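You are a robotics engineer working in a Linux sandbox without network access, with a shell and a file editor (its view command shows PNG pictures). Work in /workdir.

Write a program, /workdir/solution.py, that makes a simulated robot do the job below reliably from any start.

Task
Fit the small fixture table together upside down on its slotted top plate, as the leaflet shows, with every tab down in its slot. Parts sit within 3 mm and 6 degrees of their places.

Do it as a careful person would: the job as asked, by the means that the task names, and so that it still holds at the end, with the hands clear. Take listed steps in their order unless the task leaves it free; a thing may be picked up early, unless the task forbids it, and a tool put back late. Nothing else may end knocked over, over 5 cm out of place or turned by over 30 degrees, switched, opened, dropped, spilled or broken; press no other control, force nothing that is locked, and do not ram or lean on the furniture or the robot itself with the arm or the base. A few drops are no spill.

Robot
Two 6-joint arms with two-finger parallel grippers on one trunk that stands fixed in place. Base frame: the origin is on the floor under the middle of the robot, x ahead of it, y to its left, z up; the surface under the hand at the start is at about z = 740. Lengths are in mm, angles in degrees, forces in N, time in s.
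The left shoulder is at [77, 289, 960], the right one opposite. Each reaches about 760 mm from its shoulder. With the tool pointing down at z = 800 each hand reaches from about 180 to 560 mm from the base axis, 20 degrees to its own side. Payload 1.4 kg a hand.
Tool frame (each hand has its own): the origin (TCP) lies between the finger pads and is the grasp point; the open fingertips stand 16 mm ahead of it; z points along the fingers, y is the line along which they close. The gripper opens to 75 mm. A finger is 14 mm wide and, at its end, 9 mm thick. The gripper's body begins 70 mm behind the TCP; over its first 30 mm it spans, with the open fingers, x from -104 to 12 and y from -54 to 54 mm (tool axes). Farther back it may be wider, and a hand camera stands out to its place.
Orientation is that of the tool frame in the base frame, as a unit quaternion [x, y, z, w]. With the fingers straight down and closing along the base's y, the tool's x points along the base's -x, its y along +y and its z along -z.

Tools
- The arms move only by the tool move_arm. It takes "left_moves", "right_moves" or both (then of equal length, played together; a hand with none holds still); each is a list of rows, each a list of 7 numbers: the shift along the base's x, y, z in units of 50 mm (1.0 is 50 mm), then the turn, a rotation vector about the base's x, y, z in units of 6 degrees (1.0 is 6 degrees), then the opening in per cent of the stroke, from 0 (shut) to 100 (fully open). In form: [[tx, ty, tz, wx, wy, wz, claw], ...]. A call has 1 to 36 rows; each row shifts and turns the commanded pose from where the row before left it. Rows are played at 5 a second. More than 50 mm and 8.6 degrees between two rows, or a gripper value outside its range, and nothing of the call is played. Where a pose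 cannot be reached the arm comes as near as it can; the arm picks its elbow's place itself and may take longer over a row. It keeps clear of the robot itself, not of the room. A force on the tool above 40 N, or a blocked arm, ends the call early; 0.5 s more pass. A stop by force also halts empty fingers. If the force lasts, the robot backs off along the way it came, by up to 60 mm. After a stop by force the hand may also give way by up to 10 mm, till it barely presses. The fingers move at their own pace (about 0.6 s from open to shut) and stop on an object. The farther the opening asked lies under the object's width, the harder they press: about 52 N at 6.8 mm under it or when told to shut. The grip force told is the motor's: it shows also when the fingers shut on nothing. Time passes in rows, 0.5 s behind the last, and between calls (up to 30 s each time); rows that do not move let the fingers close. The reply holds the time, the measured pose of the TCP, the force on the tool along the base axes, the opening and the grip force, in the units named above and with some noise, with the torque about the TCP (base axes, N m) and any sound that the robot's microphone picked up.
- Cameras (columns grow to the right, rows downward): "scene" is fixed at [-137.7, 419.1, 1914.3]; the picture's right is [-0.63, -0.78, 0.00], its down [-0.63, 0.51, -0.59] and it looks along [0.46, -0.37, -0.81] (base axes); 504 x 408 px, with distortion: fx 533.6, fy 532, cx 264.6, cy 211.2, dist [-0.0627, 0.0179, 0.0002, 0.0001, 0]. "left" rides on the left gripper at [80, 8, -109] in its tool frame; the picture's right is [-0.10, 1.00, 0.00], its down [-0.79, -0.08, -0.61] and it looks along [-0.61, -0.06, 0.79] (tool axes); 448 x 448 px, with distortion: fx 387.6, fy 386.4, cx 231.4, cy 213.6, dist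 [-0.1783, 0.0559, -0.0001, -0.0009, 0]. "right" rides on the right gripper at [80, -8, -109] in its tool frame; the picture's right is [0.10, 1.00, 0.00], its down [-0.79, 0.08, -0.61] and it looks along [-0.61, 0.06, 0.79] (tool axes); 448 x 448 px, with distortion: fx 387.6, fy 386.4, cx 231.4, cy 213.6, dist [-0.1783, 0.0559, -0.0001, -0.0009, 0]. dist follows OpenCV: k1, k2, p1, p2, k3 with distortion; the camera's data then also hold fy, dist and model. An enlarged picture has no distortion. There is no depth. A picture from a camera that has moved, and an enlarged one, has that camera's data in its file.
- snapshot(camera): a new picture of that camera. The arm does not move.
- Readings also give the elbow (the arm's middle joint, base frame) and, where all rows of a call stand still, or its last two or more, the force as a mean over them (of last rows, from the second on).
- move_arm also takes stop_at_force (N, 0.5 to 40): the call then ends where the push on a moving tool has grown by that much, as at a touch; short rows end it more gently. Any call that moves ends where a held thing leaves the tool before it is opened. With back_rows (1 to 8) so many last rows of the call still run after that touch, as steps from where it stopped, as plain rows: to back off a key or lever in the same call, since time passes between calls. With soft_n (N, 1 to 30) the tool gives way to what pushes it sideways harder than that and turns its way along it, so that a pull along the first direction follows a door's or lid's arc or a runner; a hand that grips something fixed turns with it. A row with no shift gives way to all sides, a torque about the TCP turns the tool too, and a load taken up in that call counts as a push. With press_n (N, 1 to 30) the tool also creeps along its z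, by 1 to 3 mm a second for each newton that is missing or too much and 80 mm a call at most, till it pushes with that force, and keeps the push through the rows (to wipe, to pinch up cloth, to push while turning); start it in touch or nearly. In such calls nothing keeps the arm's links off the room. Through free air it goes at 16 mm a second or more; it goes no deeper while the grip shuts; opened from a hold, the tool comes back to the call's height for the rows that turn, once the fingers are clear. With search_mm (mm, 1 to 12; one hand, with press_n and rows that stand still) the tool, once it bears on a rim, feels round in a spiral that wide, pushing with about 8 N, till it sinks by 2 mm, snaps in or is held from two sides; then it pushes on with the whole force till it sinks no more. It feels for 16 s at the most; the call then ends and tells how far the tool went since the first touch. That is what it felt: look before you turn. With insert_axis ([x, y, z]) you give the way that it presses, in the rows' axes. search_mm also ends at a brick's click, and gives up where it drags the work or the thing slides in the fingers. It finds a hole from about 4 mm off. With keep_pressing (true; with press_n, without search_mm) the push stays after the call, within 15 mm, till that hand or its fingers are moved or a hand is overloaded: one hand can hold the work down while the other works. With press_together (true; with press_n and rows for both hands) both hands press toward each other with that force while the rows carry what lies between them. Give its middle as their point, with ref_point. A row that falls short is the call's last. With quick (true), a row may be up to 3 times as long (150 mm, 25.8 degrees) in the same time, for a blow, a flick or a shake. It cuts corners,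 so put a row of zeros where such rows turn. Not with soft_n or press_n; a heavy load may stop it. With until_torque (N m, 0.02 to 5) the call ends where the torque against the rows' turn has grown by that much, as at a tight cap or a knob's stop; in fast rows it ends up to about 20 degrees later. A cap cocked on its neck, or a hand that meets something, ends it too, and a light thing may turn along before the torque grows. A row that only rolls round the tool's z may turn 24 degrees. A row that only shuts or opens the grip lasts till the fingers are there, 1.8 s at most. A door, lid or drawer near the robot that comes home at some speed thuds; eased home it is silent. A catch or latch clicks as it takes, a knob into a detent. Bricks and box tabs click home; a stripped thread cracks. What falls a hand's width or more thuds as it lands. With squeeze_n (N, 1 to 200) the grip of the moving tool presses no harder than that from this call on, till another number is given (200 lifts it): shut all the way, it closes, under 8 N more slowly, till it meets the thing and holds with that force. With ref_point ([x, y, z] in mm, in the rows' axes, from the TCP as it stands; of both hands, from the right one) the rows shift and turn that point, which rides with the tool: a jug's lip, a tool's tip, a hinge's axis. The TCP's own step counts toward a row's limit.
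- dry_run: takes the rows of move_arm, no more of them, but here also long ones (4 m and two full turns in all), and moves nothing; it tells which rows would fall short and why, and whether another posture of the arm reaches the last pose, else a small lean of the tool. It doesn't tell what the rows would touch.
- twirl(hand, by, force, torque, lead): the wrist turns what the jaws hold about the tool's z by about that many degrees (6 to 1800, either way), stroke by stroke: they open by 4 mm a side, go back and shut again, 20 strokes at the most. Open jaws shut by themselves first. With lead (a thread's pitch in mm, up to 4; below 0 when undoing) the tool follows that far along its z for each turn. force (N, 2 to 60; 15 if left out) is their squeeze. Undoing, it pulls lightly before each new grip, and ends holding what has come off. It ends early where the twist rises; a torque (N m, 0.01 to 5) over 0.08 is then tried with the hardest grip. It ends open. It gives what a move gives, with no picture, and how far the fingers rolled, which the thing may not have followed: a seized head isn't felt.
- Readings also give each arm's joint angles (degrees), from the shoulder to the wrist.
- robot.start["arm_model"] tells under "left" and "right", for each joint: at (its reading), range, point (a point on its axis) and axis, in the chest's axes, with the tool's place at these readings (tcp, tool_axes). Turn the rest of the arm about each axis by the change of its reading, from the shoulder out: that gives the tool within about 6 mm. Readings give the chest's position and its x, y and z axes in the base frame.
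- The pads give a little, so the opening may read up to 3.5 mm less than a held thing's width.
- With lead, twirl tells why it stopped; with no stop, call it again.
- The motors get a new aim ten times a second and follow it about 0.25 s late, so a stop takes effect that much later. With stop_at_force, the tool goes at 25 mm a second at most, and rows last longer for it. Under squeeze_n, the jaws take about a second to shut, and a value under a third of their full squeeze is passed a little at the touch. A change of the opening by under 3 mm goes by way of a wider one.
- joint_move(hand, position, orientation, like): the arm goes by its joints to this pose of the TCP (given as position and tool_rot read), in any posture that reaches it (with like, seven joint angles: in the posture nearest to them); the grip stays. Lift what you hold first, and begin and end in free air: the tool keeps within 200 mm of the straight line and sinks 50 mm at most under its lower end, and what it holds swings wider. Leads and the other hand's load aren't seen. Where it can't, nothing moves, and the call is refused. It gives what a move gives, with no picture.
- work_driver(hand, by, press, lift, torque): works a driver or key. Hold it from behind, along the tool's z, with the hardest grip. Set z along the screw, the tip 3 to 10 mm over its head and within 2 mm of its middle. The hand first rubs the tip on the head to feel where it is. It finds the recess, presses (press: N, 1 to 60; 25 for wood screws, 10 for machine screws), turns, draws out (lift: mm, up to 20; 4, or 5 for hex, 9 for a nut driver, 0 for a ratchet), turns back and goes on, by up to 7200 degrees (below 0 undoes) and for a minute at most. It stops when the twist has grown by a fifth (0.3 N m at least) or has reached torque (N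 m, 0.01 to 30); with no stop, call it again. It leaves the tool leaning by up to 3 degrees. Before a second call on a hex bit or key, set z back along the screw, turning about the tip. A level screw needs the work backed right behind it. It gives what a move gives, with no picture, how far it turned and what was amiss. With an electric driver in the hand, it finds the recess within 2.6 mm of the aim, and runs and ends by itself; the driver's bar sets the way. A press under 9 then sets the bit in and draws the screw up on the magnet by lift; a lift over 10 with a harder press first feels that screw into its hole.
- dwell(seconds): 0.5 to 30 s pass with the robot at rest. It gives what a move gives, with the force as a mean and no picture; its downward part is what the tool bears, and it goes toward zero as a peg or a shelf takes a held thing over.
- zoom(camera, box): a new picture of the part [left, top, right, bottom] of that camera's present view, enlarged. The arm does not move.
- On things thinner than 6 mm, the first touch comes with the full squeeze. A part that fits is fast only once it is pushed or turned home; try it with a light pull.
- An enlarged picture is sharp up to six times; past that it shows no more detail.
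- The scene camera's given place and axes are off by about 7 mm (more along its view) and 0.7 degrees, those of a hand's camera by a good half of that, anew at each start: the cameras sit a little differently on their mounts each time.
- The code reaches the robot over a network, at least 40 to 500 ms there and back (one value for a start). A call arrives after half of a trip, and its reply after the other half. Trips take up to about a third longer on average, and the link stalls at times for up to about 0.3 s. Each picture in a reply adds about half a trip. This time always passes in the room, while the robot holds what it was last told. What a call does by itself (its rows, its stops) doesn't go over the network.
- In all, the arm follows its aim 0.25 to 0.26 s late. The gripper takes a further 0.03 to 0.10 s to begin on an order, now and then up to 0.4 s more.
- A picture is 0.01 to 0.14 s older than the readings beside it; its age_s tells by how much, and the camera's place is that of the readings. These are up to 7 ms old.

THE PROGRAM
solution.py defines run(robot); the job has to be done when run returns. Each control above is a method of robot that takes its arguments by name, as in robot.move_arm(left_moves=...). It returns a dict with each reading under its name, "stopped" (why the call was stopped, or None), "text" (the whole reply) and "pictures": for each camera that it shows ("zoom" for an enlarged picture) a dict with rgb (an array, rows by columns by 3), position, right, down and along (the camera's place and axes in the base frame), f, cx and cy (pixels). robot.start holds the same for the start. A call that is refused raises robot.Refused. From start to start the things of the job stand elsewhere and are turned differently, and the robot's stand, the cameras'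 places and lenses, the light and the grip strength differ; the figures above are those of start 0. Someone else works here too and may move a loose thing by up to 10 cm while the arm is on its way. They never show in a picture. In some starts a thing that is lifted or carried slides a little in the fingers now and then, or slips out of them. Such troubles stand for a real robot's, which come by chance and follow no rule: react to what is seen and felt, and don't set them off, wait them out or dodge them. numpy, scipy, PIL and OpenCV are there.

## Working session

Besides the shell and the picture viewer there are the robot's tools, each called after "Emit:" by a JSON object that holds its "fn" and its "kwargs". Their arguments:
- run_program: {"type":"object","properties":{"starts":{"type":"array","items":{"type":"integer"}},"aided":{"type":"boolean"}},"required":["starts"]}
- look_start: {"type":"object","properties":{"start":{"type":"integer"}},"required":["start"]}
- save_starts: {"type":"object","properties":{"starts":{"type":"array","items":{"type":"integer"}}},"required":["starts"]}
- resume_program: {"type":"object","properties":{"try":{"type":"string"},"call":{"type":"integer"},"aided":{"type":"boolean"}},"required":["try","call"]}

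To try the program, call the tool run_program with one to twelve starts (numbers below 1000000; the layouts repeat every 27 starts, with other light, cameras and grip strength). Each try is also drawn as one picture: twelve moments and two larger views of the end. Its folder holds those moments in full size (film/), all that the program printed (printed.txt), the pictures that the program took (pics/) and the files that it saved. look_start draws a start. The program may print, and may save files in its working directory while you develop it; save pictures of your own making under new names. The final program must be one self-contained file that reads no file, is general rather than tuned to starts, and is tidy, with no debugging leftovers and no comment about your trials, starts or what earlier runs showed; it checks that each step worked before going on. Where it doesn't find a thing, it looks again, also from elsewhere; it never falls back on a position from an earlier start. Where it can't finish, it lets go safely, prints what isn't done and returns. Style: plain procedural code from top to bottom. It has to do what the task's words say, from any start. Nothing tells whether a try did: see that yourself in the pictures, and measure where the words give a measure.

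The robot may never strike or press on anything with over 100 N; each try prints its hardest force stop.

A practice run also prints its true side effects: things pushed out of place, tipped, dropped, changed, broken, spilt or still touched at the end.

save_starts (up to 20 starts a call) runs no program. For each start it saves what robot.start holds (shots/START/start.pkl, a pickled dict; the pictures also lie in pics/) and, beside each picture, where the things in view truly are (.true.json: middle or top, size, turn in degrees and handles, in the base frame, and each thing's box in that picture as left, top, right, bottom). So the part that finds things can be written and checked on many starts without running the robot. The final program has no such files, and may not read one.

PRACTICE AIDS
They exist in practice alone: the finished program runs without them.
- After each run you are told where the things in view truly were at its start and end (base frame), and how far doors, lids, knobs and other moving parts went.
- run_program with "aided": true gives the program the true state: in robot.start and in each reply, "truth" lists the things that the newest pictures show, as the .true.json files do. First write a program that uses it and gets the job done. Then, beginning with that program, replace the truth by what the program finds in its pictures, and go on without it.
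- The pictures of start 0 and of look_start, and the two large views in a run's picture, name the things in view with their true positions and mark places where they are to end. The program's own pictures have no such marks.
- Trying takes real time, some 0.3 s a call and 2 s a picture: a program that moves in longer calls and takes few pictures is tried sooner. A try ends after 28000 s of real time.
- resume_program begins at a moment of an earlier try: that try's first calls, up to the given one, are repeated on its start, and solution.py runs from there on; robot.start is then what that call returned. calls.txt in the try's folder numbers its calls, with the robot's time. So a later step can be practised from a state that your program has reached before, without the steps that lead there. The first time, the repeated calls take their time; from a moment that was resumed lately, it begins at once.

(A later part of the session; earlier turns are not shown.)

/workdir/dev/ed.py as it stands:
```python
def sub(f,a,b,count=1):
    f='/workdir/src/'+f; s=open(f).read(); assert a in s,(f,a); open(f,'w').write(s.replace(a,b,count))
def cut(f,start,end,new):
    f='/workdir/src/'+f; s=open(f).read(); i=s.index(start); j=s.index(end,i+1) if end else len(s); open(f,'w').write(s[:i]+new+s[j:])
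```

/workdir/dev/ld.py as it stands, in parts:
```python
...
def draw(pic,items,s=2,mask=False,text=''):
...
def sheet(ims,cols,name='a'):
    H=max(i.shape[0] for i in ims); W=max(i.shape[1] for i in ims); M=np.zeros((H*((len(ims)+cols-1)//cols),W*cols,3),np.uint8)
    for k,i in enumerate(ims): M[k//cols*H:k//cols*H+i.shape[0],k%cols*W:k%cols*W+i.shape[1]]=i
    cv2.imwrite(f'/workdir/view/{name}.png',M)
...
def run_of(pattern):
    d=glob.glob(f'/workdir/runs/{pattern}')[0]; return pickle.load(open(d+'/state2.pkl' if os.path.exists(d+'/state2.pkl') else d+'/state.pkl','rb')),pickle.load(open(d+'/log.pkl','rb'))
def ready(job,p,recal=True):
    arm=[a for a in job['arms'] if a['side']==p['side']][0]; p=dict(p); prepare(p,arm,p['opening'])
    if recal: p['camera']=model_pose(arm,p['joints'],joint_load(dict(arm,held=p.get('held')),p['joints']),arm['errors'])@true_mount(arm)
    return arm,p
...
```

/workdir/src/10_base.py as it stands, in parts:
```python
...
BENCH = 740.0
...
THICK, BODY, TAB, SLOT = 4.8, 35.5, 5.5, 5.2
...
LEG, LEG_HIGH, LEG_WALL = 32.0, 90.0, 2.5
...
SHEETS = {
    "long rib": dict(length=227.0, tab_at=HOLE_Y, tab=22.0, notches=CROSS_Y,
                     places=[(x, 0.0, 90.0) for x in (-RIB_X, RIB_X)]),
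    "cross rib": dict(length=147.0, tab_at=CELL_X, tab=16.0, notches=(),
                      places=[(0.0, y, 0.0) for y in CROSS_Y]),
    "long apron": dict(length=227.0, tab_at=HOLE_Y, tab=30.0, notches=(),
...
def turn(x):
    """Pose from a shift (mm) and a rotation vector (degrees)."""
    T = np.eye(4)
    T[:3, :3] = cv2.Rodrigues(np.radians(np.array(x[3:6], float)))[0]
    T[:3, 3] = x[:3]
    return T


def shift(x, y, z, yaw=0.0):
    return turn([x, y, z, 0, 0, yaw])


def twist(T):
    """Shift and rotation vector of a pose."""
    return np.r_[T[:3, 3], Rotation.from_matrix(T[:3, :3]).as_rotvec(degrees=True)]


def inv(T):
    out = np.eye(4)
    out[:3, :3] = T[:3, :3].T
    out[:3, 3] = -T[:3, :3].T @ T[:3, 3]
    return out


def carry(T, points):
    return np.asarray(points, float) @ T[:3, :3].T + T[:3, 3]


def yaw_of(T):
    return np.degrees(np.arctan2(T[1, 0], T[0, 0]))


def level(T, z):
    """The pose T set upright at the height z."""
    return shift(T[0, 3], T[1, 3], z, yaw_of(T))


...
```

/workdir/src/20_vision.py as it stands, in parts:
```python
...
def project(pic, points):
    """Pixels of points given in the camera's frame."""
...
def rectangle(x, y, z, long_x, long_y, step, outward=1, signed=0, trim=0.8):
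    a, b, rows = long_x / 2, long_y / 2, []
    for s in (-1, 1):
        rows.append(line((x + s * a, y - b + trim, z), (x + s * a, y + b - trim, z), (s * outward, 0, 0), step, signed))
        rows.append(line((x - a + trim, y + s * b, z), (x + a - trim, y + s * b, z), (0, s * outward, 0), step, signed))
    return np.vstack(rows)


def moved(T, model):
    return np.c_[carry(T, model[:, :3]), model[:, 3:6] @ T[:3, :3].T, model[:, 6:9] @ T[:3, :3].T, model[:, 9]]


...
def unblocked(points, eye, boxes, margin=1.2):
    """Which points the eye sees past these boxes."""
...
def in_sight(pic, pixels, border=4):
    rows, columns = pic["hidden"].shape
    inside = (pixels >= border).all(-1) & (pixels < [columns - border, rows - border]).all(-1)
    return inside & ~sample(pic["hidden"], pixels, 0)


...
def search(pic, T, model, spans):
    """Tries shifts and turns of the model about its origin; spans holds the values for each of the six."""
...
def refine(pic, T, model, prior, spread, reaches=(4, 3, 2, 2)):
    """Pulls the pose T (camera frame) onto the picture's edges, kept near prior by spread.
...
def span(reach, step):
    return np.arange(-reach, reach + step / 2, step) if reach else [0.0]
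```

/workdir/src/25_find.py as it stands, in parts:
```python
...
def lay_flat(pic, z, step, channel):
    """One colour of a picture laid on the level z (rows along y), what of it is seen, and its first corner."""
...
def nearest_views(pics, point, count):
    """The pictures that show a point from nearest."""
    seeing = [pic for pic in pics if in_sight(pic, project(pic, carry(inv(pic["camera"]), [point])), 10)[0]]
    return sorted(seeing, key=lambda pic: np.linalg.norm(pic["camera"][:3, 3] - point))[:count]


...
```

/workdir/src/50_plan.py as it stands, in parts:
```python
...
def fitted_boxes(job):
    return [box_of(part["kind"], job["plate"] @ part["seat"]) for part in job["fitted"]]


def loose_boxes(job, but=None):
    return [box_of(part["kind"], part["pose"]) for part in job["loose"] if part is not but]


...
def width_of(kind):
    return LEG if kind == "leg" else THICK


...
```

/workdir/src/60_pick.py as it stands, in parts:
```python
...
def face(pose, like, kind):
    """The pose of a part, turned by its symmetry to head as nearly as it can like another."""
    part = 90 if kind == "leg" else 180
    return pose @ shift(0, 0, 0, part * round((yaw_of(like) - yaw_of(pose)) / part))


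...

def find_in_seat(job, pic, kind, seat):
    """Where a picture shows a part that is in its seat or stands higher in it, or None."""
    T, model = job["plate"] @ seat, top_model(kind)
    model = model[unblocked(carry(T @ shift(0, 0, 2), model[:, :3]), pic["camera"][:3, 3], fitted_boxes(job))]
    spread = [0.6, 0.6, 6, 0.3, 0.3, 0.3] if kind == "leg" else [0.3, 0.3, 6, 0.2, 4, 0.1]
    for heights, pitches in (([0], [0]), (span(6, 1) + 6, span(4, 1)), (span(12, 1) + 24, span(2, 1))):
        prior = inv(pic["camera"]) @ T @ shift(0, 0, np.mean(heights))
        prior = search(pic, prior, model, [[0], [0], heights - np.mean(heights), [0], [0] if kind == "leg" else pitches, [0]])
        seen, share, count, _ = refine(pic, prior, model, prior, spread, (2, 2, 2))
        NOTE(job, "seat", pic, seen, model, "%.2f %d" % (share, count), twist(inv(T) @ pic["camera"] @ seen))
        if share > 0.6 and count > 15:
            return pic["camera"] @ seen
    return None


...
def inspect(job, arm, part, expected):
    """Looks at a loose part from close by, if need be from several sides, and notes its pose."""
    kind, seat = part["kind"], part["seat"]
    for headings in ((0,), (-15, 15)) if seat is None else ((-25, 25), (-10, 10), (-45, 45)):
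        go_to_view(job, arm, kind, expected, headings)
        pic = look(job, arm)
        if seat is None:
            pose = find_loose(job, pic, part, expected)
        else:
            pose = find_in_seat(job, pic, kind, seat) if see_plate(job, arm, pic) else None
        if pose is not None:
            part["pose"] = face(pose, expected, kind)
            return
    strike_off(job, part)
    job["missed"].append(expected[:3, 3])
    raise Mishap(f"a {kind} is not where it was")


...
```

View /workdir/runs/044_start136/film.png

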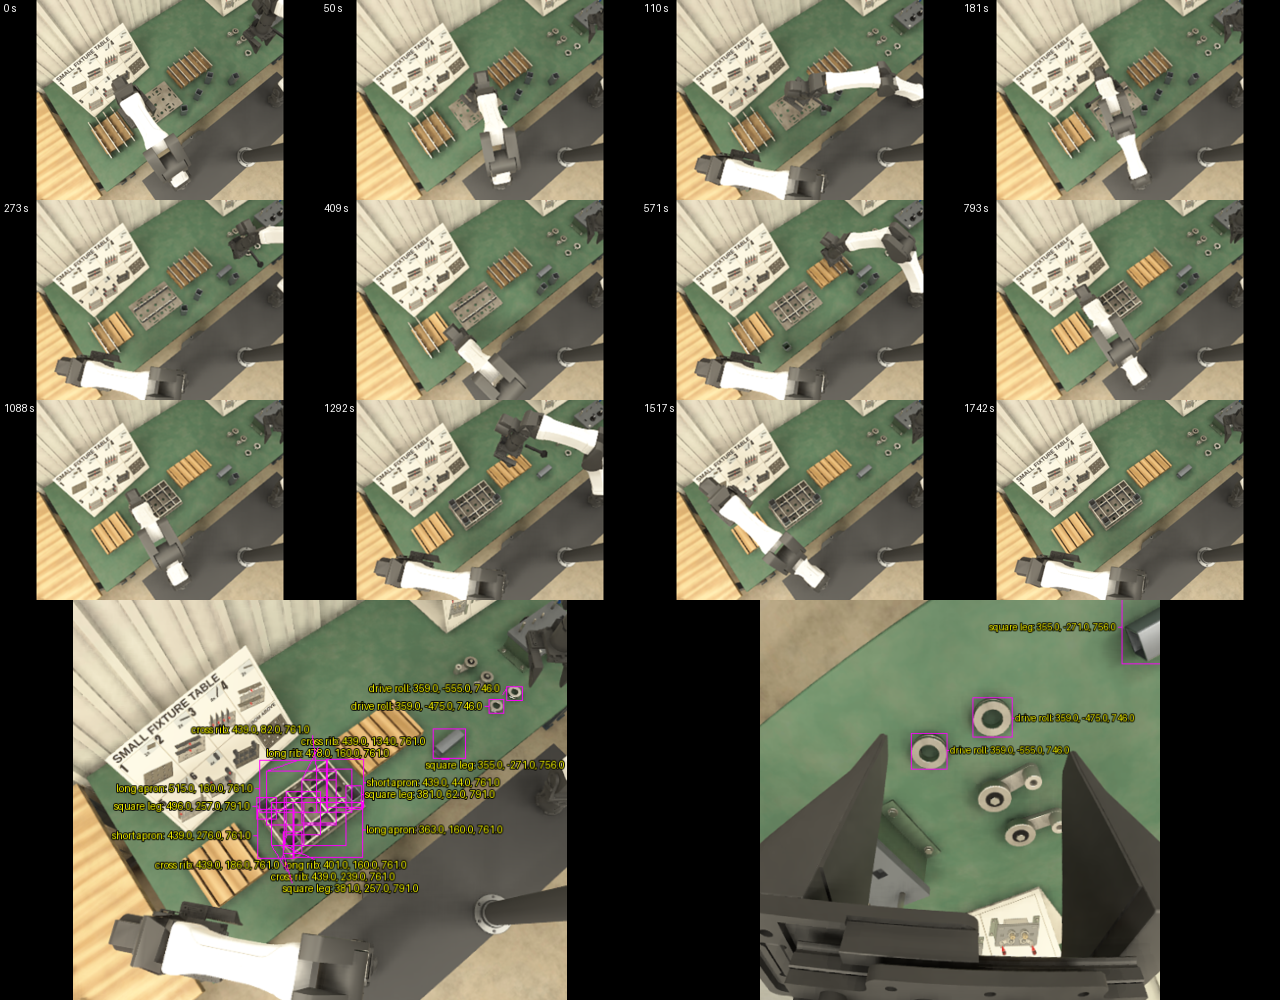

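```bash
cd /workdir; python3 - <<'E'
exec(open('dev/ed.py').read())
sub('60_pick.py','def find_in_seat(job, pic, kind, seat):','def find_in_seat(job, pic, kind, seat, least=0.6):')
sub('60_pick.py','if share > 0.6 and count > 15:','if share > least and count > 15:')
sub('60_pick.py','pose = find_in_seat(job, pic, kind, seat) if see_plate','pose = find_in_seat(job, pic, kind, seat, 0.7) if see_plate')
E
cp -r src old/src_044
grep -H 'survey from\|---- call' runs/043*/log.txt | cut -c1-100
cat > dev/lying.py <<'E'
exec(open('/workdir/dev/ld.py').read())
CASES={'043_start2':[('long rib',405,326,764,0)],'043_start9':[('long rib',499,223,742,0),('short apron',545,-269,764,0)],
'043_start3':[('cross rib',494,-138,764,0),('long apron',381,95,748,65)],'043_start12':[('long rib',454,282,764,0),('cross rib',462,10,748,30)],
'039_start113':[('long rib',382,111,748,90)],'044_start136':[('leg',355,-271,756,2)],'044_start154':[('leg',386,-394,756,-55)],'044_start139':[('long apron',450,376,764,-3)]}
def first_of(run):
    import re
    t=open(f'/workdir/runs/{run}/log.txt').read()
    m=re.findall(r'survey from (\d+)',t)
    if m: return int(m[-1])
    return {'039_start113':44,'044_start136':96,'044_start154':100,'044_start139':70}[run]
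def case(run,count=40):
    job,L=run_of(run); f=first_of(run)
    return job,[ready(job,p)[1] for p in L[f:f+count] if not p['held']]
if __name__=='__main__':
    ims=[]
    for run,ts in CASES.items():
        job,pics=case(run)
        for t in ts:
            v=nearest_views(pics,np.array(t[1:4],float),1)
            for p in v: ims.append(draw(p,[(project(p,carry(inv(p['camera']),[t[1:4]])),(0,0,255))],1,text='%s %d %s'%(run,p['n'],t[0])))
    sheet(ims,4)
E
python3 dev/lying.py
```

```text
runs/043_start12/log.txt:---- call 81
runs/043_start12/log.txt:survey from 32
runs/043_start2/log.txt:---- call 81
runs/043_start2/log.txt:survey from 32
runs/043_start3/log.txt:---- call 81
runs/043_start3/log.txt:survey from 32
runs/043_start9/log.txt:---- call 81
runs/043_start9/log.txt:survey from 32
```

View /workdir/view/a.png

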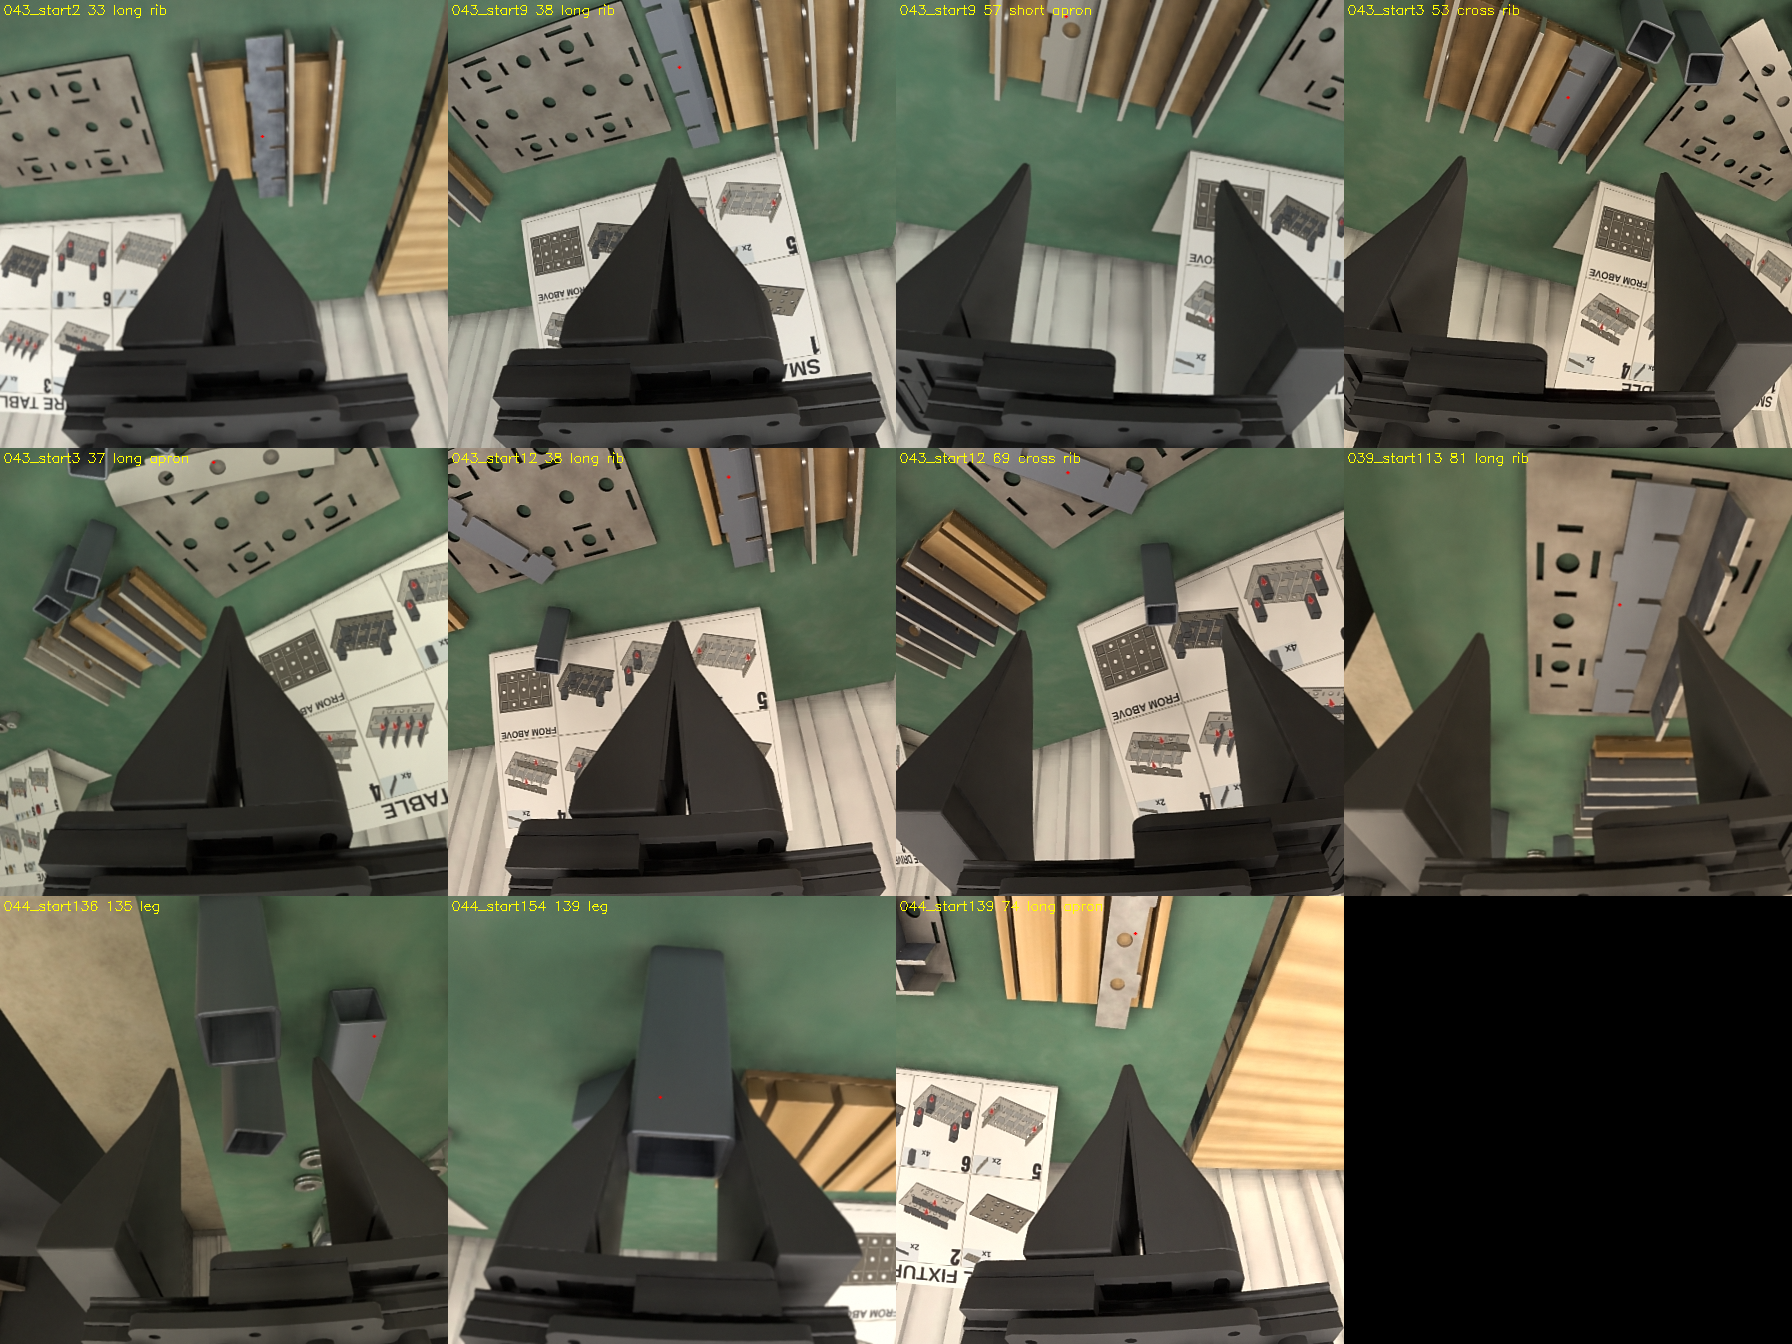

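```bash
cd /workdir; cat > src/75_fallen.py <<'E'


# ---------------------------------------------------------------- fallen parts
# A part that lies is placed by its upper face: origin in its middle, x along the part, z up.
def lying(kind):
    """The pose of a lying part in the frame of its upper face."""
    if kind == "leg":
        return turn([-LEG_HIGH / 2, 0, -LEG / 2, 0, -90, 0])
    return turn([0, -BODY / 2, -THICK / 2, 90, 0, 0])


def face_model(kind):
    """The outline of a lying part's upper face; the ends count twice."""
    if kind == "leg":
        model = rectangle(0, 0, 0, LEG_HIGH, LEG - 2, 3, trim=2)
    else:
        sheet = SHEETS[kind]
        model = rectangle(0, 0, 0, sheet["length"], BODY, 3)
        model[:, 1] += TAB * (model[:, 7] > 0) * (np.abs(np.abs(model[:, 0]) - sheet["tab_at"]) < sheet["tab"] / 2)
    return np.vstack([model, model[model[:, 6] != 0]])


def face_guesses(pic, kind, z):
    """Places at the height z where the edges in a picture best follow the outline of a lying part."""
    step, model = 2.5, face_model(kind)
    layers = [lay_flat(pic, z, step, channel) for channel in range(3)]
    (red, seen, low), green, blue = layers[0], layers[1][0], layers[2][0]
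    edges = sum((cv2.Sobel(c, -1, 1, 0) + 1j * cv2.Sobel(c, -1, 0, 1)) ** 2 for c in (red, green, blue)) / 192
    edges *= cv2.erode(np.uint8(seen), np.ones((3, 3))) / (np.abs(edges) + 16)
    marks = np.dstack([edges.real, edges.imag, seen & ((blue < 0.8 * red) | (green > 1.1 * np.maximum(red, blue)))])
    half, guesses = int(model[:, 0].max() / step) + 4, []
    marks = np.pad(cv2.GaussianBlur(np.float32(marks), (0, 0), 0.7), [(half, half), (half, half), (0, 0)])
    for yaw in range(0, 180 if kind == "leg" else 360, 3):
        turned, pattern = moved(shift(0, 0, 0, yaw), model), np.zeros((2 * half + 1, 2 * half + 1, 3), np.float32)
        across = (turned[:, 6] + 1j * turned[:, 7]) ** 2
        for scale, channel, values in ((1, 0, across.real), (1, 1, across.imag), (0.6, 2, -0.5)):
            u, v = np.rint(scale * turned[:, :2].T / step + half).astype(int)
            np.add.at(pattern[..., channel], (v, u), values / len(model))
        _, score, _, at = cv2.minMaxLoc(cv2.matchTemplate(marks, pattern, cv2.TM_CCORR))
        guesses.append((score, shift(*(low + step * np.array(at)), z, yaw)))
    return sorted(guesses, key=lambda guess: -guess[0])[:2]


def fit_face(pic, kind, T, boxes):
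    """Fits a lying part's upper face near the pose T. Returns its pose and the share of its outline that was met."""
    whole, prior = face_model(kind), inv(pic["camera"]) @ T
    model = whole[unblocked(carry(T, whole[:, :3]), pic["camera"][:3, 3], boxes, -1)]
    if in_sight(pic, project(pic, carry(prior, model[:, :3]))).sum() < 0.6 * len(whole):
        return T, 0.0
    prior = search(pic, prior, model[::2], [span(8, 1), span(8, 1), span(6, 6), [0], [0], span(3, 1)])
    seen, share, _, _ = refine(pic, prior, model, prior, [5, 5, 6, 3, 3, 3], (3, 2, 2))
    return pic["camera"] @ seen, share
E
cat > /tmp/t.py <<'E'
__name__='x'
exec(open('/workdir/dev/lying.py').read())
for run in sys.argv[1:]:
    job,pics=case(run,16)
    boxes=loose_boxes(job)+fitted_boxes(job)
    for t in CASES[run]:
        t0=time.time(); kind=t[0]
        G=[(s,T,p) for p in pics for z in (3,21,43) for s,T in face_guesses(p,kind,BENCH+z+width_of(kind))]
        G.sort(key=lambda g:-g[0]); print(run,t,'%.0fs'%(time.time()-t0))
        nf=0
        for k,(s,T,p) in enumerate(G[:40]):
            F,sh=fit_face(p,kind,T,boxes); ok=np.linalg.norm(F[:2,3]-t[1:3])<35
            nf+=not ok
            if (ok and k<6) or (not ok and (nf<3 or sh>0.7)): print('  ',k,'OK ' if ok else 'BAD',p['n'],'%.2f %.2f'%(s,sh),T[2,3],np.round(F[:3,3]),'%.0f'%yaw_of(F),np.round(twist(inv(level(F,0))@F)[3:5]))
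E
(python3 /tmp/t.py 043_start2 043_start9 044_start136 044_start139 > /tmp/o1 2>&1 &  python3 /tmp/t.py 043_start3 043_start12 039_start113 044_start154 > /tmp/o2 2>&1; wait); cat /tmp/o1 /tmp/o2
```

```text
043_start2 ('long rib', 405, 326, 764, 0) 82s
   0 OK  32 0.70 0.83 787.8 [372. 336. 808.] -179 [ 2. -1.]
   1 OK  32 0.66 0.97 765.8 [388. 334. 776.] -179 [ 2. -1.]
   2 OK  32 0.66 0.79 787.8 [372. 336. 808.] 1 [-2.  1.]
   3 BAD 33 0.66 0.76 787.8 [368. 333. 820.] -179 [ 0. -2.]
   4 BAD 33 0.65 0.76 787.8 [368. 333. 820.] -179 [ 0. -2.]
   5 OK  32 0.64 0.98 765.8 [388. 334. 776.] -179 [ 2. -1.]
   10 BAD 37 0.58 0.74 747.8 [ 488. -230.  740.] -180 [ 0. -1.]
   12 BAD 46 0.57 0.75 747.8 [ 572. -112.  745.] -92 [10. -2.]
   14 BAD 46 0.56 0.73 747.8 [ 573. -111.  744.] 88 [-10.   2.]
   15 BAD 46 0.56 0.73 765.8 [ 550. -114.  774.] -90 [4. 1.]
   24 BAD 45 0.54 0.76 787.8 [ 541. -110.  784.] -92 [ 4. -2.]
   27 BAD 46 0.53 0.73 765.8 [ 551. -114.  773.] 90 [-4. -1.]
   28 BAD 45 0.53 0.76 765.8 [ 557. -111.  765.] -92 [ 9. -2.]
   30 BAD 43 0.52 0.71 787.8 [299.  35. 779.] -89 [-2.  1.]
   31 BAD 46 0.52 0.72 787.8 [ 546. -115.  779.] -91 [ 2. -1.]
   32 BAD 46 0.52 0.72 787.8 [ 546. -115.  779.] -91 [ 2. -1.]
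   34 BAD 47 0.51 0.73 747.8 [ 632. -207.  746.] -0 [1. 1.]
   35 BAD 45 0.51 0.76 765.8 [ 553. -111.  769.] 88 [-7.  2.]
   36 BAD 45 0.51 0.74 747.8 [ 574. -112.  743.] -94 [14. -4.]
   37 BAD 45 0.51 0.74 747.8 [ 574. -112.  743.] 86 [-14.   4.]
043_start9 ('long rib', 499, 223, 742, 0) 82s
   0 OK  45 0.72 0.98 747.8 [506. 221. 745.] 1 [1. 0.]
   1 OK  45 0.70 0.92 747.8 [506. 222. 745.] -179 [-2. -0.]
   2 OK  32 0.64 0.91 765.8 [490. 229. 757.] 0 [1. 1.]
   3 OK  34 0.63 0.97 765.8 [492. 227. 758.] 1 [1. 0.]
   4 OK  45 0.63 0.96 765.8 [495. 206. 759.] 2 [-1.  1.]
   5 OK  45 0.61 0.92 765.8 [499. 209. 757.] -177 [-0. -2.]
   8 BAD 45 0.60 0.84 787.8 [492. 179. 784.] 179 [3. 2.]
   13 BAD 45 0.58 0.82 787.8 [492. 179. 784.] -1 [-4. -2.]
   16 BAD 38 0.55 0.71 747.8 [540. 227. 752.] 1 [-2. -1.]
   17 BAD 38 0.54 0.72 765.8 [535. 227. 755.] 1 [-1. -2.]
   21 BAD 38 0.53 0.71 747.8 [540. 227. 751.] -179 [2. 1.]
   25 BAD 38 0.52 0.71 765.8 [535. 227. 754.] -179 [1. 3.]
   35 BAD 39 0.49 0.74 765.8 [535. 230. 757.] -179 [-0.  1.]
   37 BAD 39 0.48 0.73 747.8 [540. 229. 753.] -179 [ 1. -0.]
043_start9 ('short apron', 545, -269, 764, 0) 72s
   0 OK  40 0.78 0.83 787.8 [ 511. -267.  806.] -178 [-2. -4.]
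   1 OK  46 0.78 0.98 787.8 [ 539. -262.  789.] -180 [ 0. -4.]
   2 OK  47 0.77 1.00 765.8 [ 551. -265.  774.] -180 [-0. -1.]
   3 OK  42 0.76 0.93 787.8 [ 524. -263.  793.] -179 [ 0. -2.]
   4 OK  46 0.75 0.95 765.8 [ 540. -262.  787.] -180 [ 0. -3.]
   5 OK  47 0.75 0.99 787.8 [ 549. -266.  777.] -180 [ 1. -1.]
   17 BAD 38 0.62 0.68 747.8 [504. 226. 750.] 0 [-1.  1.]
   18 BAD 45 0.61 0.80 747.8 [472. 224. 743.] 1 [ 2. -0.]
   21 BAD 38 0.61 0.70 747.8 [505. 226. 748.] -179 [ 2. -1.]
   23 BAD 34 0.61 0.82 747.8 [462. 227. 754.] 0 [-1.  2.]
   27 BAD 38 0.60 0.74 787.8 [516. 229. 768.] 1 [ 3. -3.]
   30 BAD 34 0.59 0.84 765.8 [523. 228. 759.] 1 [ 1. -1.]
   32 BAD 35 0.59 0.78 747.8 [467. 223. 749.] 0 [-1.  1.]
   34 BAD 35 0.59 0.76 765.8 [460. 224. 759.] 1 [2. 0.]
   35 BAD 39 0.58 0.72 747.8 [538. 228. 748.] -0 [-2.  2.]
   36 BAD 38 0.58 0.73 765.8 [525. 228. 758.] 1 [ 2. -2.]
   37 BAD 32 0.58 0.77 765.8 [459. 228. 754.] -0 [-0.  2.]
   38 BAD 34 0.58 0.84 787.8 [503. 230. 770.] 1 [ 5. -4.]
   39 BAD 37 0.58 0.77 747.8 [539. 226. 749.] 1 [0. 1.]
044_start136 ('leg', 355, -271, 756, 2) 46s
   0 BAD 101 0.83 1.00 815.0 [375.  91. 811.] 88 [ 2. -1.]
   1 BAD 110 0.83 0.99 815.0 [479. 128. 811.] 87 [2. 1.]
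   2 BAD 107 0.81 0.98 815.0 [361. 180. 815.] 87 [ 4. -0.]
   3 BAD 109 0.81 0.99 815.0 [477. 170. 815.] 88 [ 3. -0.]
   4 BAD 101 0.80 1.00 815.0 [375.  91. 811.] 88 [ 2. -1.]
   5 BAD 100 0.80 1.00 815.0 [467.  87. 809.] 88 [ 2. -0.]
   8 BAD 105 0.80 0.98 815.0 [363. 134. 809.] 86 [3. 1.]
   9 BAD 110 0.80 0.99 815.0 [478. 128. 813.] 87 [2. 0.]
   10 BAD 105 0.79 0.99 815.0 [363. 134. 809.] 86 [3. 1.]
   11 BAD 107 0.79 1.00 793.0 [389. 213. 782.] 88 [-3. -1.]
   12 BAD 98 0.78 1.00 815.0 [365.  89. 808.] 88 [ 2. -1.]
   13 BAD 109 0.78 0.99 815.0 [477. 170. 815.] 88 [ 3. -0.]
   14 BAD 98 0.78 1.00 793.0 [374.  60. 794.] 87 [-1.  2.]
   15 BAD 100 0.78 1.00 793.0 [376.  72. 788.] 87 [-1.  1.]
   17 BAD 98 0.78 1.00 793.0 [375.  67. 793.] 87 [-1.  2.]
   18 BAD 107 0.78 0.98 815.0 [360. 180. 815.] 88 [ 4. -0.]
   19 BAD 100 0.78 1.00 815.0 [467.  87. 809.] 88 [ 2. -0.]
   20 BAD 105 0.78 0.99 793.0 [375. 221. 798.] 87 [1. 1.]
   21 BAD 109 0.77 0.96 793.0 [377.  81. 796.] 88 [-2. -1.]
   25 BAD 110 0.77 0.98 793.0 [484.  81. 801.] 88 [-0. -0.]
   28 BAD 107 0.76 1.00 793.0 [389. 213. 782.] 88 [-3. -1.]
   29 BAD 105 0.76 0.99 793.0 [375. 221. 798.] 87 [1. 1.]
   30 BAD 100 0.76 1.00 793.0 [376.  72. 788.] 87 [-1.  1.]
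   34 BAD 109 0.76 0.97 793.0 [380.  74. 788.] 88 [-4. -2.]
   36 BAD 98 0.76 1.00 815.0 [365.  89. 808.] 88 [ 2. -1.]
   38 BAD 106 0.75 0.99 793.0 [379.  75. 786.] 88 [-1. -1.]
044_start139 ('long apron', 450, 376, 764, -3) 102s
   0 BAD 72 0.69 0.00 747.8 [522.  65. 748.] -90 [0. 0.]
   1 BAD 73 0.66 0.88 765.8 [512.  67. 759.] -91 [-2. -0.]
   6 BAD 78 0.64 0.78 787.8 [193. 110. 790.] -91 [1. 1.]
   7 BAD 70 0.64 0.71 747.8 [ 203. -119.  738.] -91 [-7. -1.]
   8 BAD 72 0.63 0.90 765.8 [513.  13. 760.] 88 [2. 1.]
   11 BAD 72 0.61 0.87 787.8 [490.  22. 795.] 89 [-1. -1.]
   12 BAD 70 0.61 0.75 765.8 [ 199. -133.  752.] -91 [-11.   0.]
   13 BAD 72 0.61 0.92 787.8 [486.  55. 802.] 87 [0. 2.]
   15 BAD 73 0.60 0.85 787.8 [488.  75. 792.] -91 [3. 1.]
   16 BAD 70 0.60 0.71 747.8 [ 203. -120.  738.] -91 [-6. -1.]
   19 BAD 73 0.58 0.85 787.8 [499.  73. 783.] 89 [-4. -1.]
   20 BAD 78 0.58 0.76 765.8 [195. 112. 780.] -91 [ 4. -2.]
   22 BAD 80 0.58 0.81 765.8 [514.  33. 759.] -91 [-2. -0.]
   25 BAD 70 0.57 0.71 765.8 [ 199. -121.  752.] -91 [-11.  -0.]
   27 BAD 70 0.57 0.74 787.8 [ 192. -116.  792.] -91 [ 3. -0.]
   28 BAD 70 0.56 0.73 787.8 [192. -73. 796.] 89 [-0.  1.]
   29 BAD 78 0.56 0.73 765.8 [196. 117. 775.] -91 [ 3. -2.]
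   30 BAD 79 0.55 0.82 787.8 [485.  16. 788.] 87 [-2.  1.]
   31 BAD 79 0.54 0.90 787.8 [490.  17. 783.] -94 [ 3. -2.]
   32 BAD 79 0.54 0.80 747.8 [205. -30. 733.] -91 [-5.  1.]
   33 BAD 71 0.53 0.73 747.8 [ 210. -114.  738.] 89 [4. 1.]
   34 BAD 71 0.53 0.75 747.8 [ 209. -112.  740.] -91 [-5. -1.]
   35 BAD 79 0.51 0.87 747.8 [205. -44. 733.] 89 [ 6. -1.]
   39 BAD 80 0.49 0.83 787.8 [489.  44. 799.] 90 [-1. -1.]
043_start3 ('cross rib', 494, -138, 764, 0) 66s
   0 OK  45 0.73 1.00 765.8 [ 493. -137.  772.] -180 [-0. -1.]
   1 OK  46 0.72 0.99 765.8 [ 495. -136.  770.] -180 [-0. -1.]
   2 OK  45 0.72 1.00 765.8 [ 493. -137.  772.] -180 [-0. -1.]
   3 OK  45 0.70 0.89 787.8 [ 490. -138.  777.] 0 [-0.  2.]
   4 OK  46 0.69 0.99 787.8 [ 492. -138.  775.] -179 [ 1. -2.]
   5 OK  41 0.69 0.95 765.8 [ 489. -139.  774.] -180 [-1. -1.]
   18 BAD 37 0.63 0.00 747.8 [ 509. -223.  748.] 3 [0. 0.]
   20 BAD 37 0.62 0.00 747.8 [ 509. -221.  748.] -177 [0. 0.]
   23 BAD 43 0.61 0.71 747.8 [210. -75. 735.] -90 [-7.  1.]
   26 BAD 37 0.60 0.78 787.8 [ 482. -181.  781.] -178 [1. 1.]
   27 BAD 37 0.60 0.76 787.8 [ 491. -181.  787.] 1 [ 2. -1.]
   29 BAD 35 0.59 0.76 765.8 [ 199. -134.  768.] -90 [1. 0.]
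   30 BAD 37 0.59 0.89 765.8 [ 502. -207.  755.] 177 [ 3. -4.]
   32 BAD 34 0.59 0.90 765.8 [504. -92. 759.] -180 [-2.  1.]
   33 BAD 33 0.59 0.85 765.8 [393. 135. 762.] 65 [0. 0.]
   34 BAD 37 0.59 0.84 765.8 [ 503. -205.  758.] -180 [ 4. -1.]
   35 BAD 35 0.59 0.77 747.8 [ 201. -138.  759.] -90 [6. 2.]
   36 BAD 42 0.58 0.83 765.8 [ 199. -109.  773.] -90 [-0. -1.]
   37 BAD 35 0.58 0.88 765.8 [393. 133. 762.] 65 [0. 0.]
   38 BAD 35 0.58 0.77 787.8 [ 197. -113.  777.] -90 [-3.  2.]
   39 BAD 33 0.57 0.81 747.8 [396. 134. 758.] 65 [-0.  0.]
043_start3 ('long apron', 381, 95, 748, 65) 83s
   0 OK  45 0.74 0.99 747.8 [386.  90. 755.] 65 [-1.  1.]
   1 BAD 35 0.68 0.84 787.8 [198. -69. 775.] -90 [-3. -1.]
   2 BAD 35 0.67 0.84 765.8 [199. -83. 767.] -90 [ 2. -0.]
   3 BAD 35 0.66 0.78 747.8 [ 200. -105.  762.] -90 [4. 2.]
   4 BAD 43 0.66 0.81 747.8 [211. -57. 731.] -90 [-6.  2.]
   5 OK  45 0.65 0.97 765.8 [383.  85. 758.] 65 [-0. -1.]
   7 BAD 43 0.63 0.78 765.8 [206. -70. 748.] -90 [-11.   2.]
   9 BAD 35 0.61 0.72 787.8 [197. -69. 776.] 90 [4. 1.]
   10 BAD 43 0.61 0.78 787.8 [198. 124. 792.] -90 [-0.  0.]
   11 BAD 35 0.61 0.73 765.8 [200. -84. 766.] 90 [-1.  0.]
   12 BAD 43 0.60 0.81 787.8 [200. 128. 786.] 90 [-2.  1.]
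   13 BAD 43 0.60 0.81 747.8 [210. -57. 732.] 90 [ 6. -1.]
   15 BAD 43 0.59 0.77 765.8 [200. -62. 784.] 90 [-4.  1.]
   16 BAD 44 0.56 0.85 747.8 [215. -51. 737.] 90 [ 3. -1.]
   17 BAD 44 0.55 0.84 747.8 [215. -50. 737.] -90 [-3.  1.]
   19 BAD 44 0.53 0.77 765.8 [211. -39. 751.] 90 [ 8. -1.]
   25 BAD 42 0.50 0.99 765.8 [199. -98. 771.] -90 [1. 0.]
   28 BAD 36 0.49 0.75 747.8 [208.  47. 757.] 90 [-4. -0.]
   29 BAD 44 0.49 0.79 765.8 [210. -45. 755.] -89 [-9.  3.]
   32 BAD 45 0.48 0.70 787.8 [487.  83. 778.] 90 [ 2. -0.]
   35 BAD 42 0.47 0.86 747.8 [ 200. -126.  766.] -90 [ 4. -1.]
   36 BAD 44 0.47 0.77 787.8 [205. 172. 771.] 90 [13.  0.]
043_start12 ('long rib', 454, 282, 764, 0) 84s
   0 OK  34 0.71 0.81 765.8 [434. 287. 787.] 180 [ 1. -3.]
   1 OK  34 0.69 0.72 787.8 [425. 286. 808.] 180 [2. 0.]
   2 OK  32 0.67 0.82 765.8 [444. 288. 773.] 180 [ 1. -0.]
   3 BAD 35 0.67 0.87 765.8 [195. -99. 764.] -90 [-2. -1.]
   4 BAD 35 0.66 0.77 747.8 [197. -73. 757.] -90 [2. 0.]
   5 OK  34 0.66 0.80 747.8 [453. 285. 765.] 180 [2. 1.]
   6 BAD 35 0.66 0.84 787.8 [192. -82. 775.] -90 [-7. -2.]
   9 BAD 35 0.64 0.78 747.8 [ 196. -103.  760.] 90 [0. 1.]
   10 BAD 44 0.64 0.79 765.8 [198. 136. 768.] -90 [-3.  1.]
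   11 BAD 43 0.63 0.81 787.8 [194. 123. 770.] -90 [-4.  0.]
   12 BAD 43 0.63 0.78 787.8 [189.  96. 803.] 90 [-3.  1.]
   13 BAD 43 0.63 0.82 765.8 [196. 130. 760.] -90 [-0. -0.]
   14 BAD 44 0.63 0.78 765.8 [200. 139. 763.] 90 [ 1. -1.]
   15 BAD 43 0.63 1.00 747.8 [198. -92. 755.] -90 [ 1. -0.]
   16 BAD 35 0.62 0.78 765.8 [ 195. -101.  762.] 90 [1. 1.]
   18 BAD 44 0.61 0.82 747.8 [201. -48. 759.] -90 [ 2. -2.]
   19 BAD 44 0.61 0.82 747.8 [201. -48. 759.] 90 [-2.  2.]
   20 BAD 43 0.61 0.74 765.8 [196. 133. 761.] 91 [ 3. -2.]
   21 BAD 44 0.61 0.78 787.8 [197. 162. 774.] -90 [-3. -1.]
   22 BAD 43 0.61 0.89 747.8 [199. -87. 751.] 90 [-2.  2.]
   24 BAD 44 0.61 0.79 787.8 [196. 164. 775.] 90 [ 4. -1.]
   26 BAD 36 0.60 0.73 747.8 [ 204. -129.  737.] -91 [-16.  -2.]
   27 BAD 35 0.60 0.76 787.8 [192. -79. 775.] 89 [7. 2.]
   29 BAD 36 0.58 0.74 747.8 [ 200. -105.  764.] 90 [-5.  1.]
   30 BAD 36 0.58 0.75 765.8 [ 198. -129.  768.] 90 [-2. -1.]
   31 BAD 36 0.58 0.71 787.8 [345.  77. 781.] -90 [-1. -0.]
   32 BAD 36 0.57 0.75 765.8 [ 198. -129.  769.] -90 [2. 1.]
   33 BAD 36 0.56 0.76 787.8 [196. -67. 778.] 89 [2. 2.]
043_start12 ('cross rib', 462, 10, 748, 30) 74s
   0 BAD 37 0.71 0.63 787.8 [ 483. -222.  786.] -177 [-0. -1.]
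   1 BAD 37 0.70 0.83 787.8 [ 492. -231.  780.] -0 [1. 0.]
   6 BAD 43 0.65 0.77 747.8 [ 197. -103.  757.] -90 [-0. -1.]
   9 BAD 34 0.63 0.71 765.8 [406. 284. 771.] -1 [-3.  2.]
   10 BAD 34 0.63 0.71 787.8 [ 467. -140.  794.] 179 [ 2. -0.]
   12 BAD 43 0.62 0.84 765.8 [197. -55. 758.] -90 [0. 0.]
   13 BAD 34 0.61 0.79 787.8 [ 472. -149.  787.] -3 [-3.  2.]
   14 BAD 43 0.61 0.84 787.8 [194. -66. 770.] -89 [-5.  2.]
   16 BAD 32 0.61 0.81 765.8 [400. 288. 778.] -1 [-4.  2.]
   17 BAD 32 0.60 0.75 747.8 [405. 287. 770.] -1 [-4.  2.]
   19 BAD 39 0.60 0.83 747.8 [492. 287. 770.] 180 [ 2. -4.]
   23 BAD 39 0.59 0.87 747.8 [493. 287. 769.] -0 [-1.  3.]
   24 BAD 38 0.59 0.79 765.8 [629.  -6. 758.] -35 [-2. -1.]
   25 BAD 32 0.59 0.79 787.8 [395. 289. 784.] -1 [-4.  3.]
   26 BAD 42 0.59 0.79 787.8 [ 189. -124.  794.] -90 [-4. -1.]
   28 BAD 43 0.58 0.74 765.8 [196. -57. 760.] 90 [ 2. -1.]
   30 BAD 32 0.58 0.79 787.8 [395. 289. 784.] -1 [-4.  3.]
   31 BAD 39 0.58 0.94 787.8 [483. 288. 777.] 0 [1. 0.]
   32 BAD 35 0.58 0.76 787.8 [ 192. -126.  776.] -90 [-6.  1.]
   35 BAD 32 0.58 0.85 765.8 [400. 288. 777.] 179 [ 5. -3.]
   36 BAD 39 0.57 0.94 787.8 [484. 288. 776.] 0 [1. 1.]
   37 BAD 43 0.57 0.79 787.8 [ 193. -116.  774.] 90 [ 8. -1.]
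   38 BAD 44 0.56 0.74 765.8 [200. -47. 761.] -90 [ 0. -1.]
   39 BAD 38 0.56 0.79 747.8 [494. 286. 773.] 1 [1. 7.]
039_start113 ('long rib', 382, 111, 748, 90) 105s
   0 BAD 52 0.60 0.88 765.8 [433.  61. 765.] -93 [-1.  1.]
   1 OK  44 0.56 0.96 747.8 [395.  91. 747.] 85 [-2.  1.]
   2 BAD 52 0.56 0.79 765.8 [433.  61. 765.] 87 [ 1. -1.]
   3 BAD 48 0.56 0.85 747.8 [467.  96. 742.] 86 [-0.  1.]
   4 BAD 48 0.56 0.81 747.8 [464.  97. 746.] -93 [1. 1.]
   9 BAD 54 0.54 0.91 747.8 [456.  79. 738.] -94 [-2. -1.]
   10 BAD 47 0.54 0.75 747.8 [ 480. -156.  748.] -4 [-5.  1.]
   11 BAD 52 0.53 0.85 787.8 [420.  51. 781.] -92 [-4.  1.]
   12 BAD 54 0.53 0.90 787.8 [419.  56. 781.] -93 [-1.  0.]
   13 BAD 54 0.53 0.88 765.8 [436.  70. 759.] -92 [-5.  2.]
   17 BAD 55 0.53 0.84 765.8 [419.  61. 773.] -94 [ 1. -1.]
   19 BAD 47 0.52 0.74 765.8 [424.  92. 763.] 86 [-2. -1.]
   20 BAD 47 0.52 0.90 765.8 [424.  92. 760.] -94 [-4. -1.]
   24 BAD 55 0.52 0.70 765.8 [420.  63. 768.] 86 [ 1. -0.]
   25 BAD 48 0.52 0.85 787.8 [440. 104. 787.] 88 [-7. -2.]
   26 BAD 56 0.52 0.71 787.8 [ 596. -113.  785.] -103 [ 5. -0.]
   30 BAD 55 0.51 0.73 747.8 [458.  67. 756.] -93 [-0.  1.]
   31 BAD 52 0.51 0.90 787.8 [374.  57. 776.] 87 [ 4. -0.]
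   32 BAD 52 0.51 0.82 747.8 [446.  67. 751.] 85 [-2.  2.]
   33 BAD 52 0.50 0.92 747.8 [454.  76. 738.] -94 [-7. -1.]
   35 BAD 56 0.50 0.70 787.8 [ 597. -113.  785.] 77 [-4.  0.]
044_start154 ('leg', 386, -394, 756, -55) 49s
   0 BAD 109 0.82 1.00 815.0 [318.  50. 807.] 88 [2. 1.]
   1 BAD 109 0.82 1.00 815.0 [318.  51. 808.] 88 [2. 1.]
   3 BAD 111 0.81 0.98 815.0 [315.  98. 813.] 88 [3. 1.]
   4 BAD 111 0.81 0.99 815.0 [316.  48. 809.] 88 [2. 2.]
   5 BAD 104 0.81 0.99 815.0 [329.  13. 805.] 89 [ 4. -2.]
   6 BAD 104 0.80 0.99 815.0 [330.  14. 803.] 89 [ 3. -2.]
   7 BAD 101 0.80 0.99 815.0 [319.   7. 807.] 90 [ 3. -1.]
   8 BAD 101 0.80 0.99 815.0 [320.   8. 806.] 90 [ 3. -1.]
   9 BAD 112 0.79 0.96 793.0 [329.  -1. 801.] 89 [-0. -0.]
   10 BAD 109 0.79 0.98 793.0 [326. 136. 798.] 88 [-0.  1.]
   11 BAD 101 0.79 1.00 793.0 [330. -15. 787.] 88 [-0.  1.]
   12 BAD 102 0.79 0.98 793.0 [330. 121. 792.] 88 [1. 1.]
   13 BAD 112 0.79 0.99 815.0 [431.  45. 812.] 88 [2. 0.]
   14 BAD 111 0.78 1.00 793.0 [326. -10. 792.] 90 [-1. -2.]
   16 BAD 108 0.78 0.98 793.0 [326. 136. 797.] 88 [-0.  1.]
   17 BAD 101 0.78 0.97 793.0 [323. -28. 800.] 90 [ 2. -1.]
   19 BAD 103 0.77 0.99 815.0 [318.  11. 806.] 90 [ 4. -1.]
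   20 BAD 110 0.77 0.98 793.0 [324. 136. 801.] 88 [0. 0.]
   21 BAD 104 0.77 0.95 793.0 [332. -18. 791.] 88 [-1.  3.]
   22 BAD 112 0.77 0.99 815.0 [432.  44. 811.] 88 [1. 1.]
   23 BAD 102 0.76 1.00 815.0 [320.  59. 806.] 89 [ 4. -1.]
   25 BAD 103 0.76 0.99 815.0 [318.  11. 805.] 90 [ 4. -1.]
   26 BAD 102 0.76 0.98 793.0 [333. 126. 787.] 89 [0. 1.]
   27 BAD 111 0.76 0.97 793.0 [324. 135. 801.] 89 [0. 0.]
   28 BAD 109 0.76 1.00 793.0 [328. -11. 789.] 89 [-2. -1.]
   29 BAD 103 0.76 0.99 793.0 [330. -15. 786.] 88 [0. 1.]
   31 BAD 112 0.75 0.99 793.0 [330.  -8. 795.] 89 [-2. -3.]
   35 BAD 103 0.74 0.99 793.0 [322. -26. 799.] 90 [ 3. -2.]
   39 BAD 108 0.74 0.98 793.0 [326. 136. 797.] 88 [-0.  1.]
```

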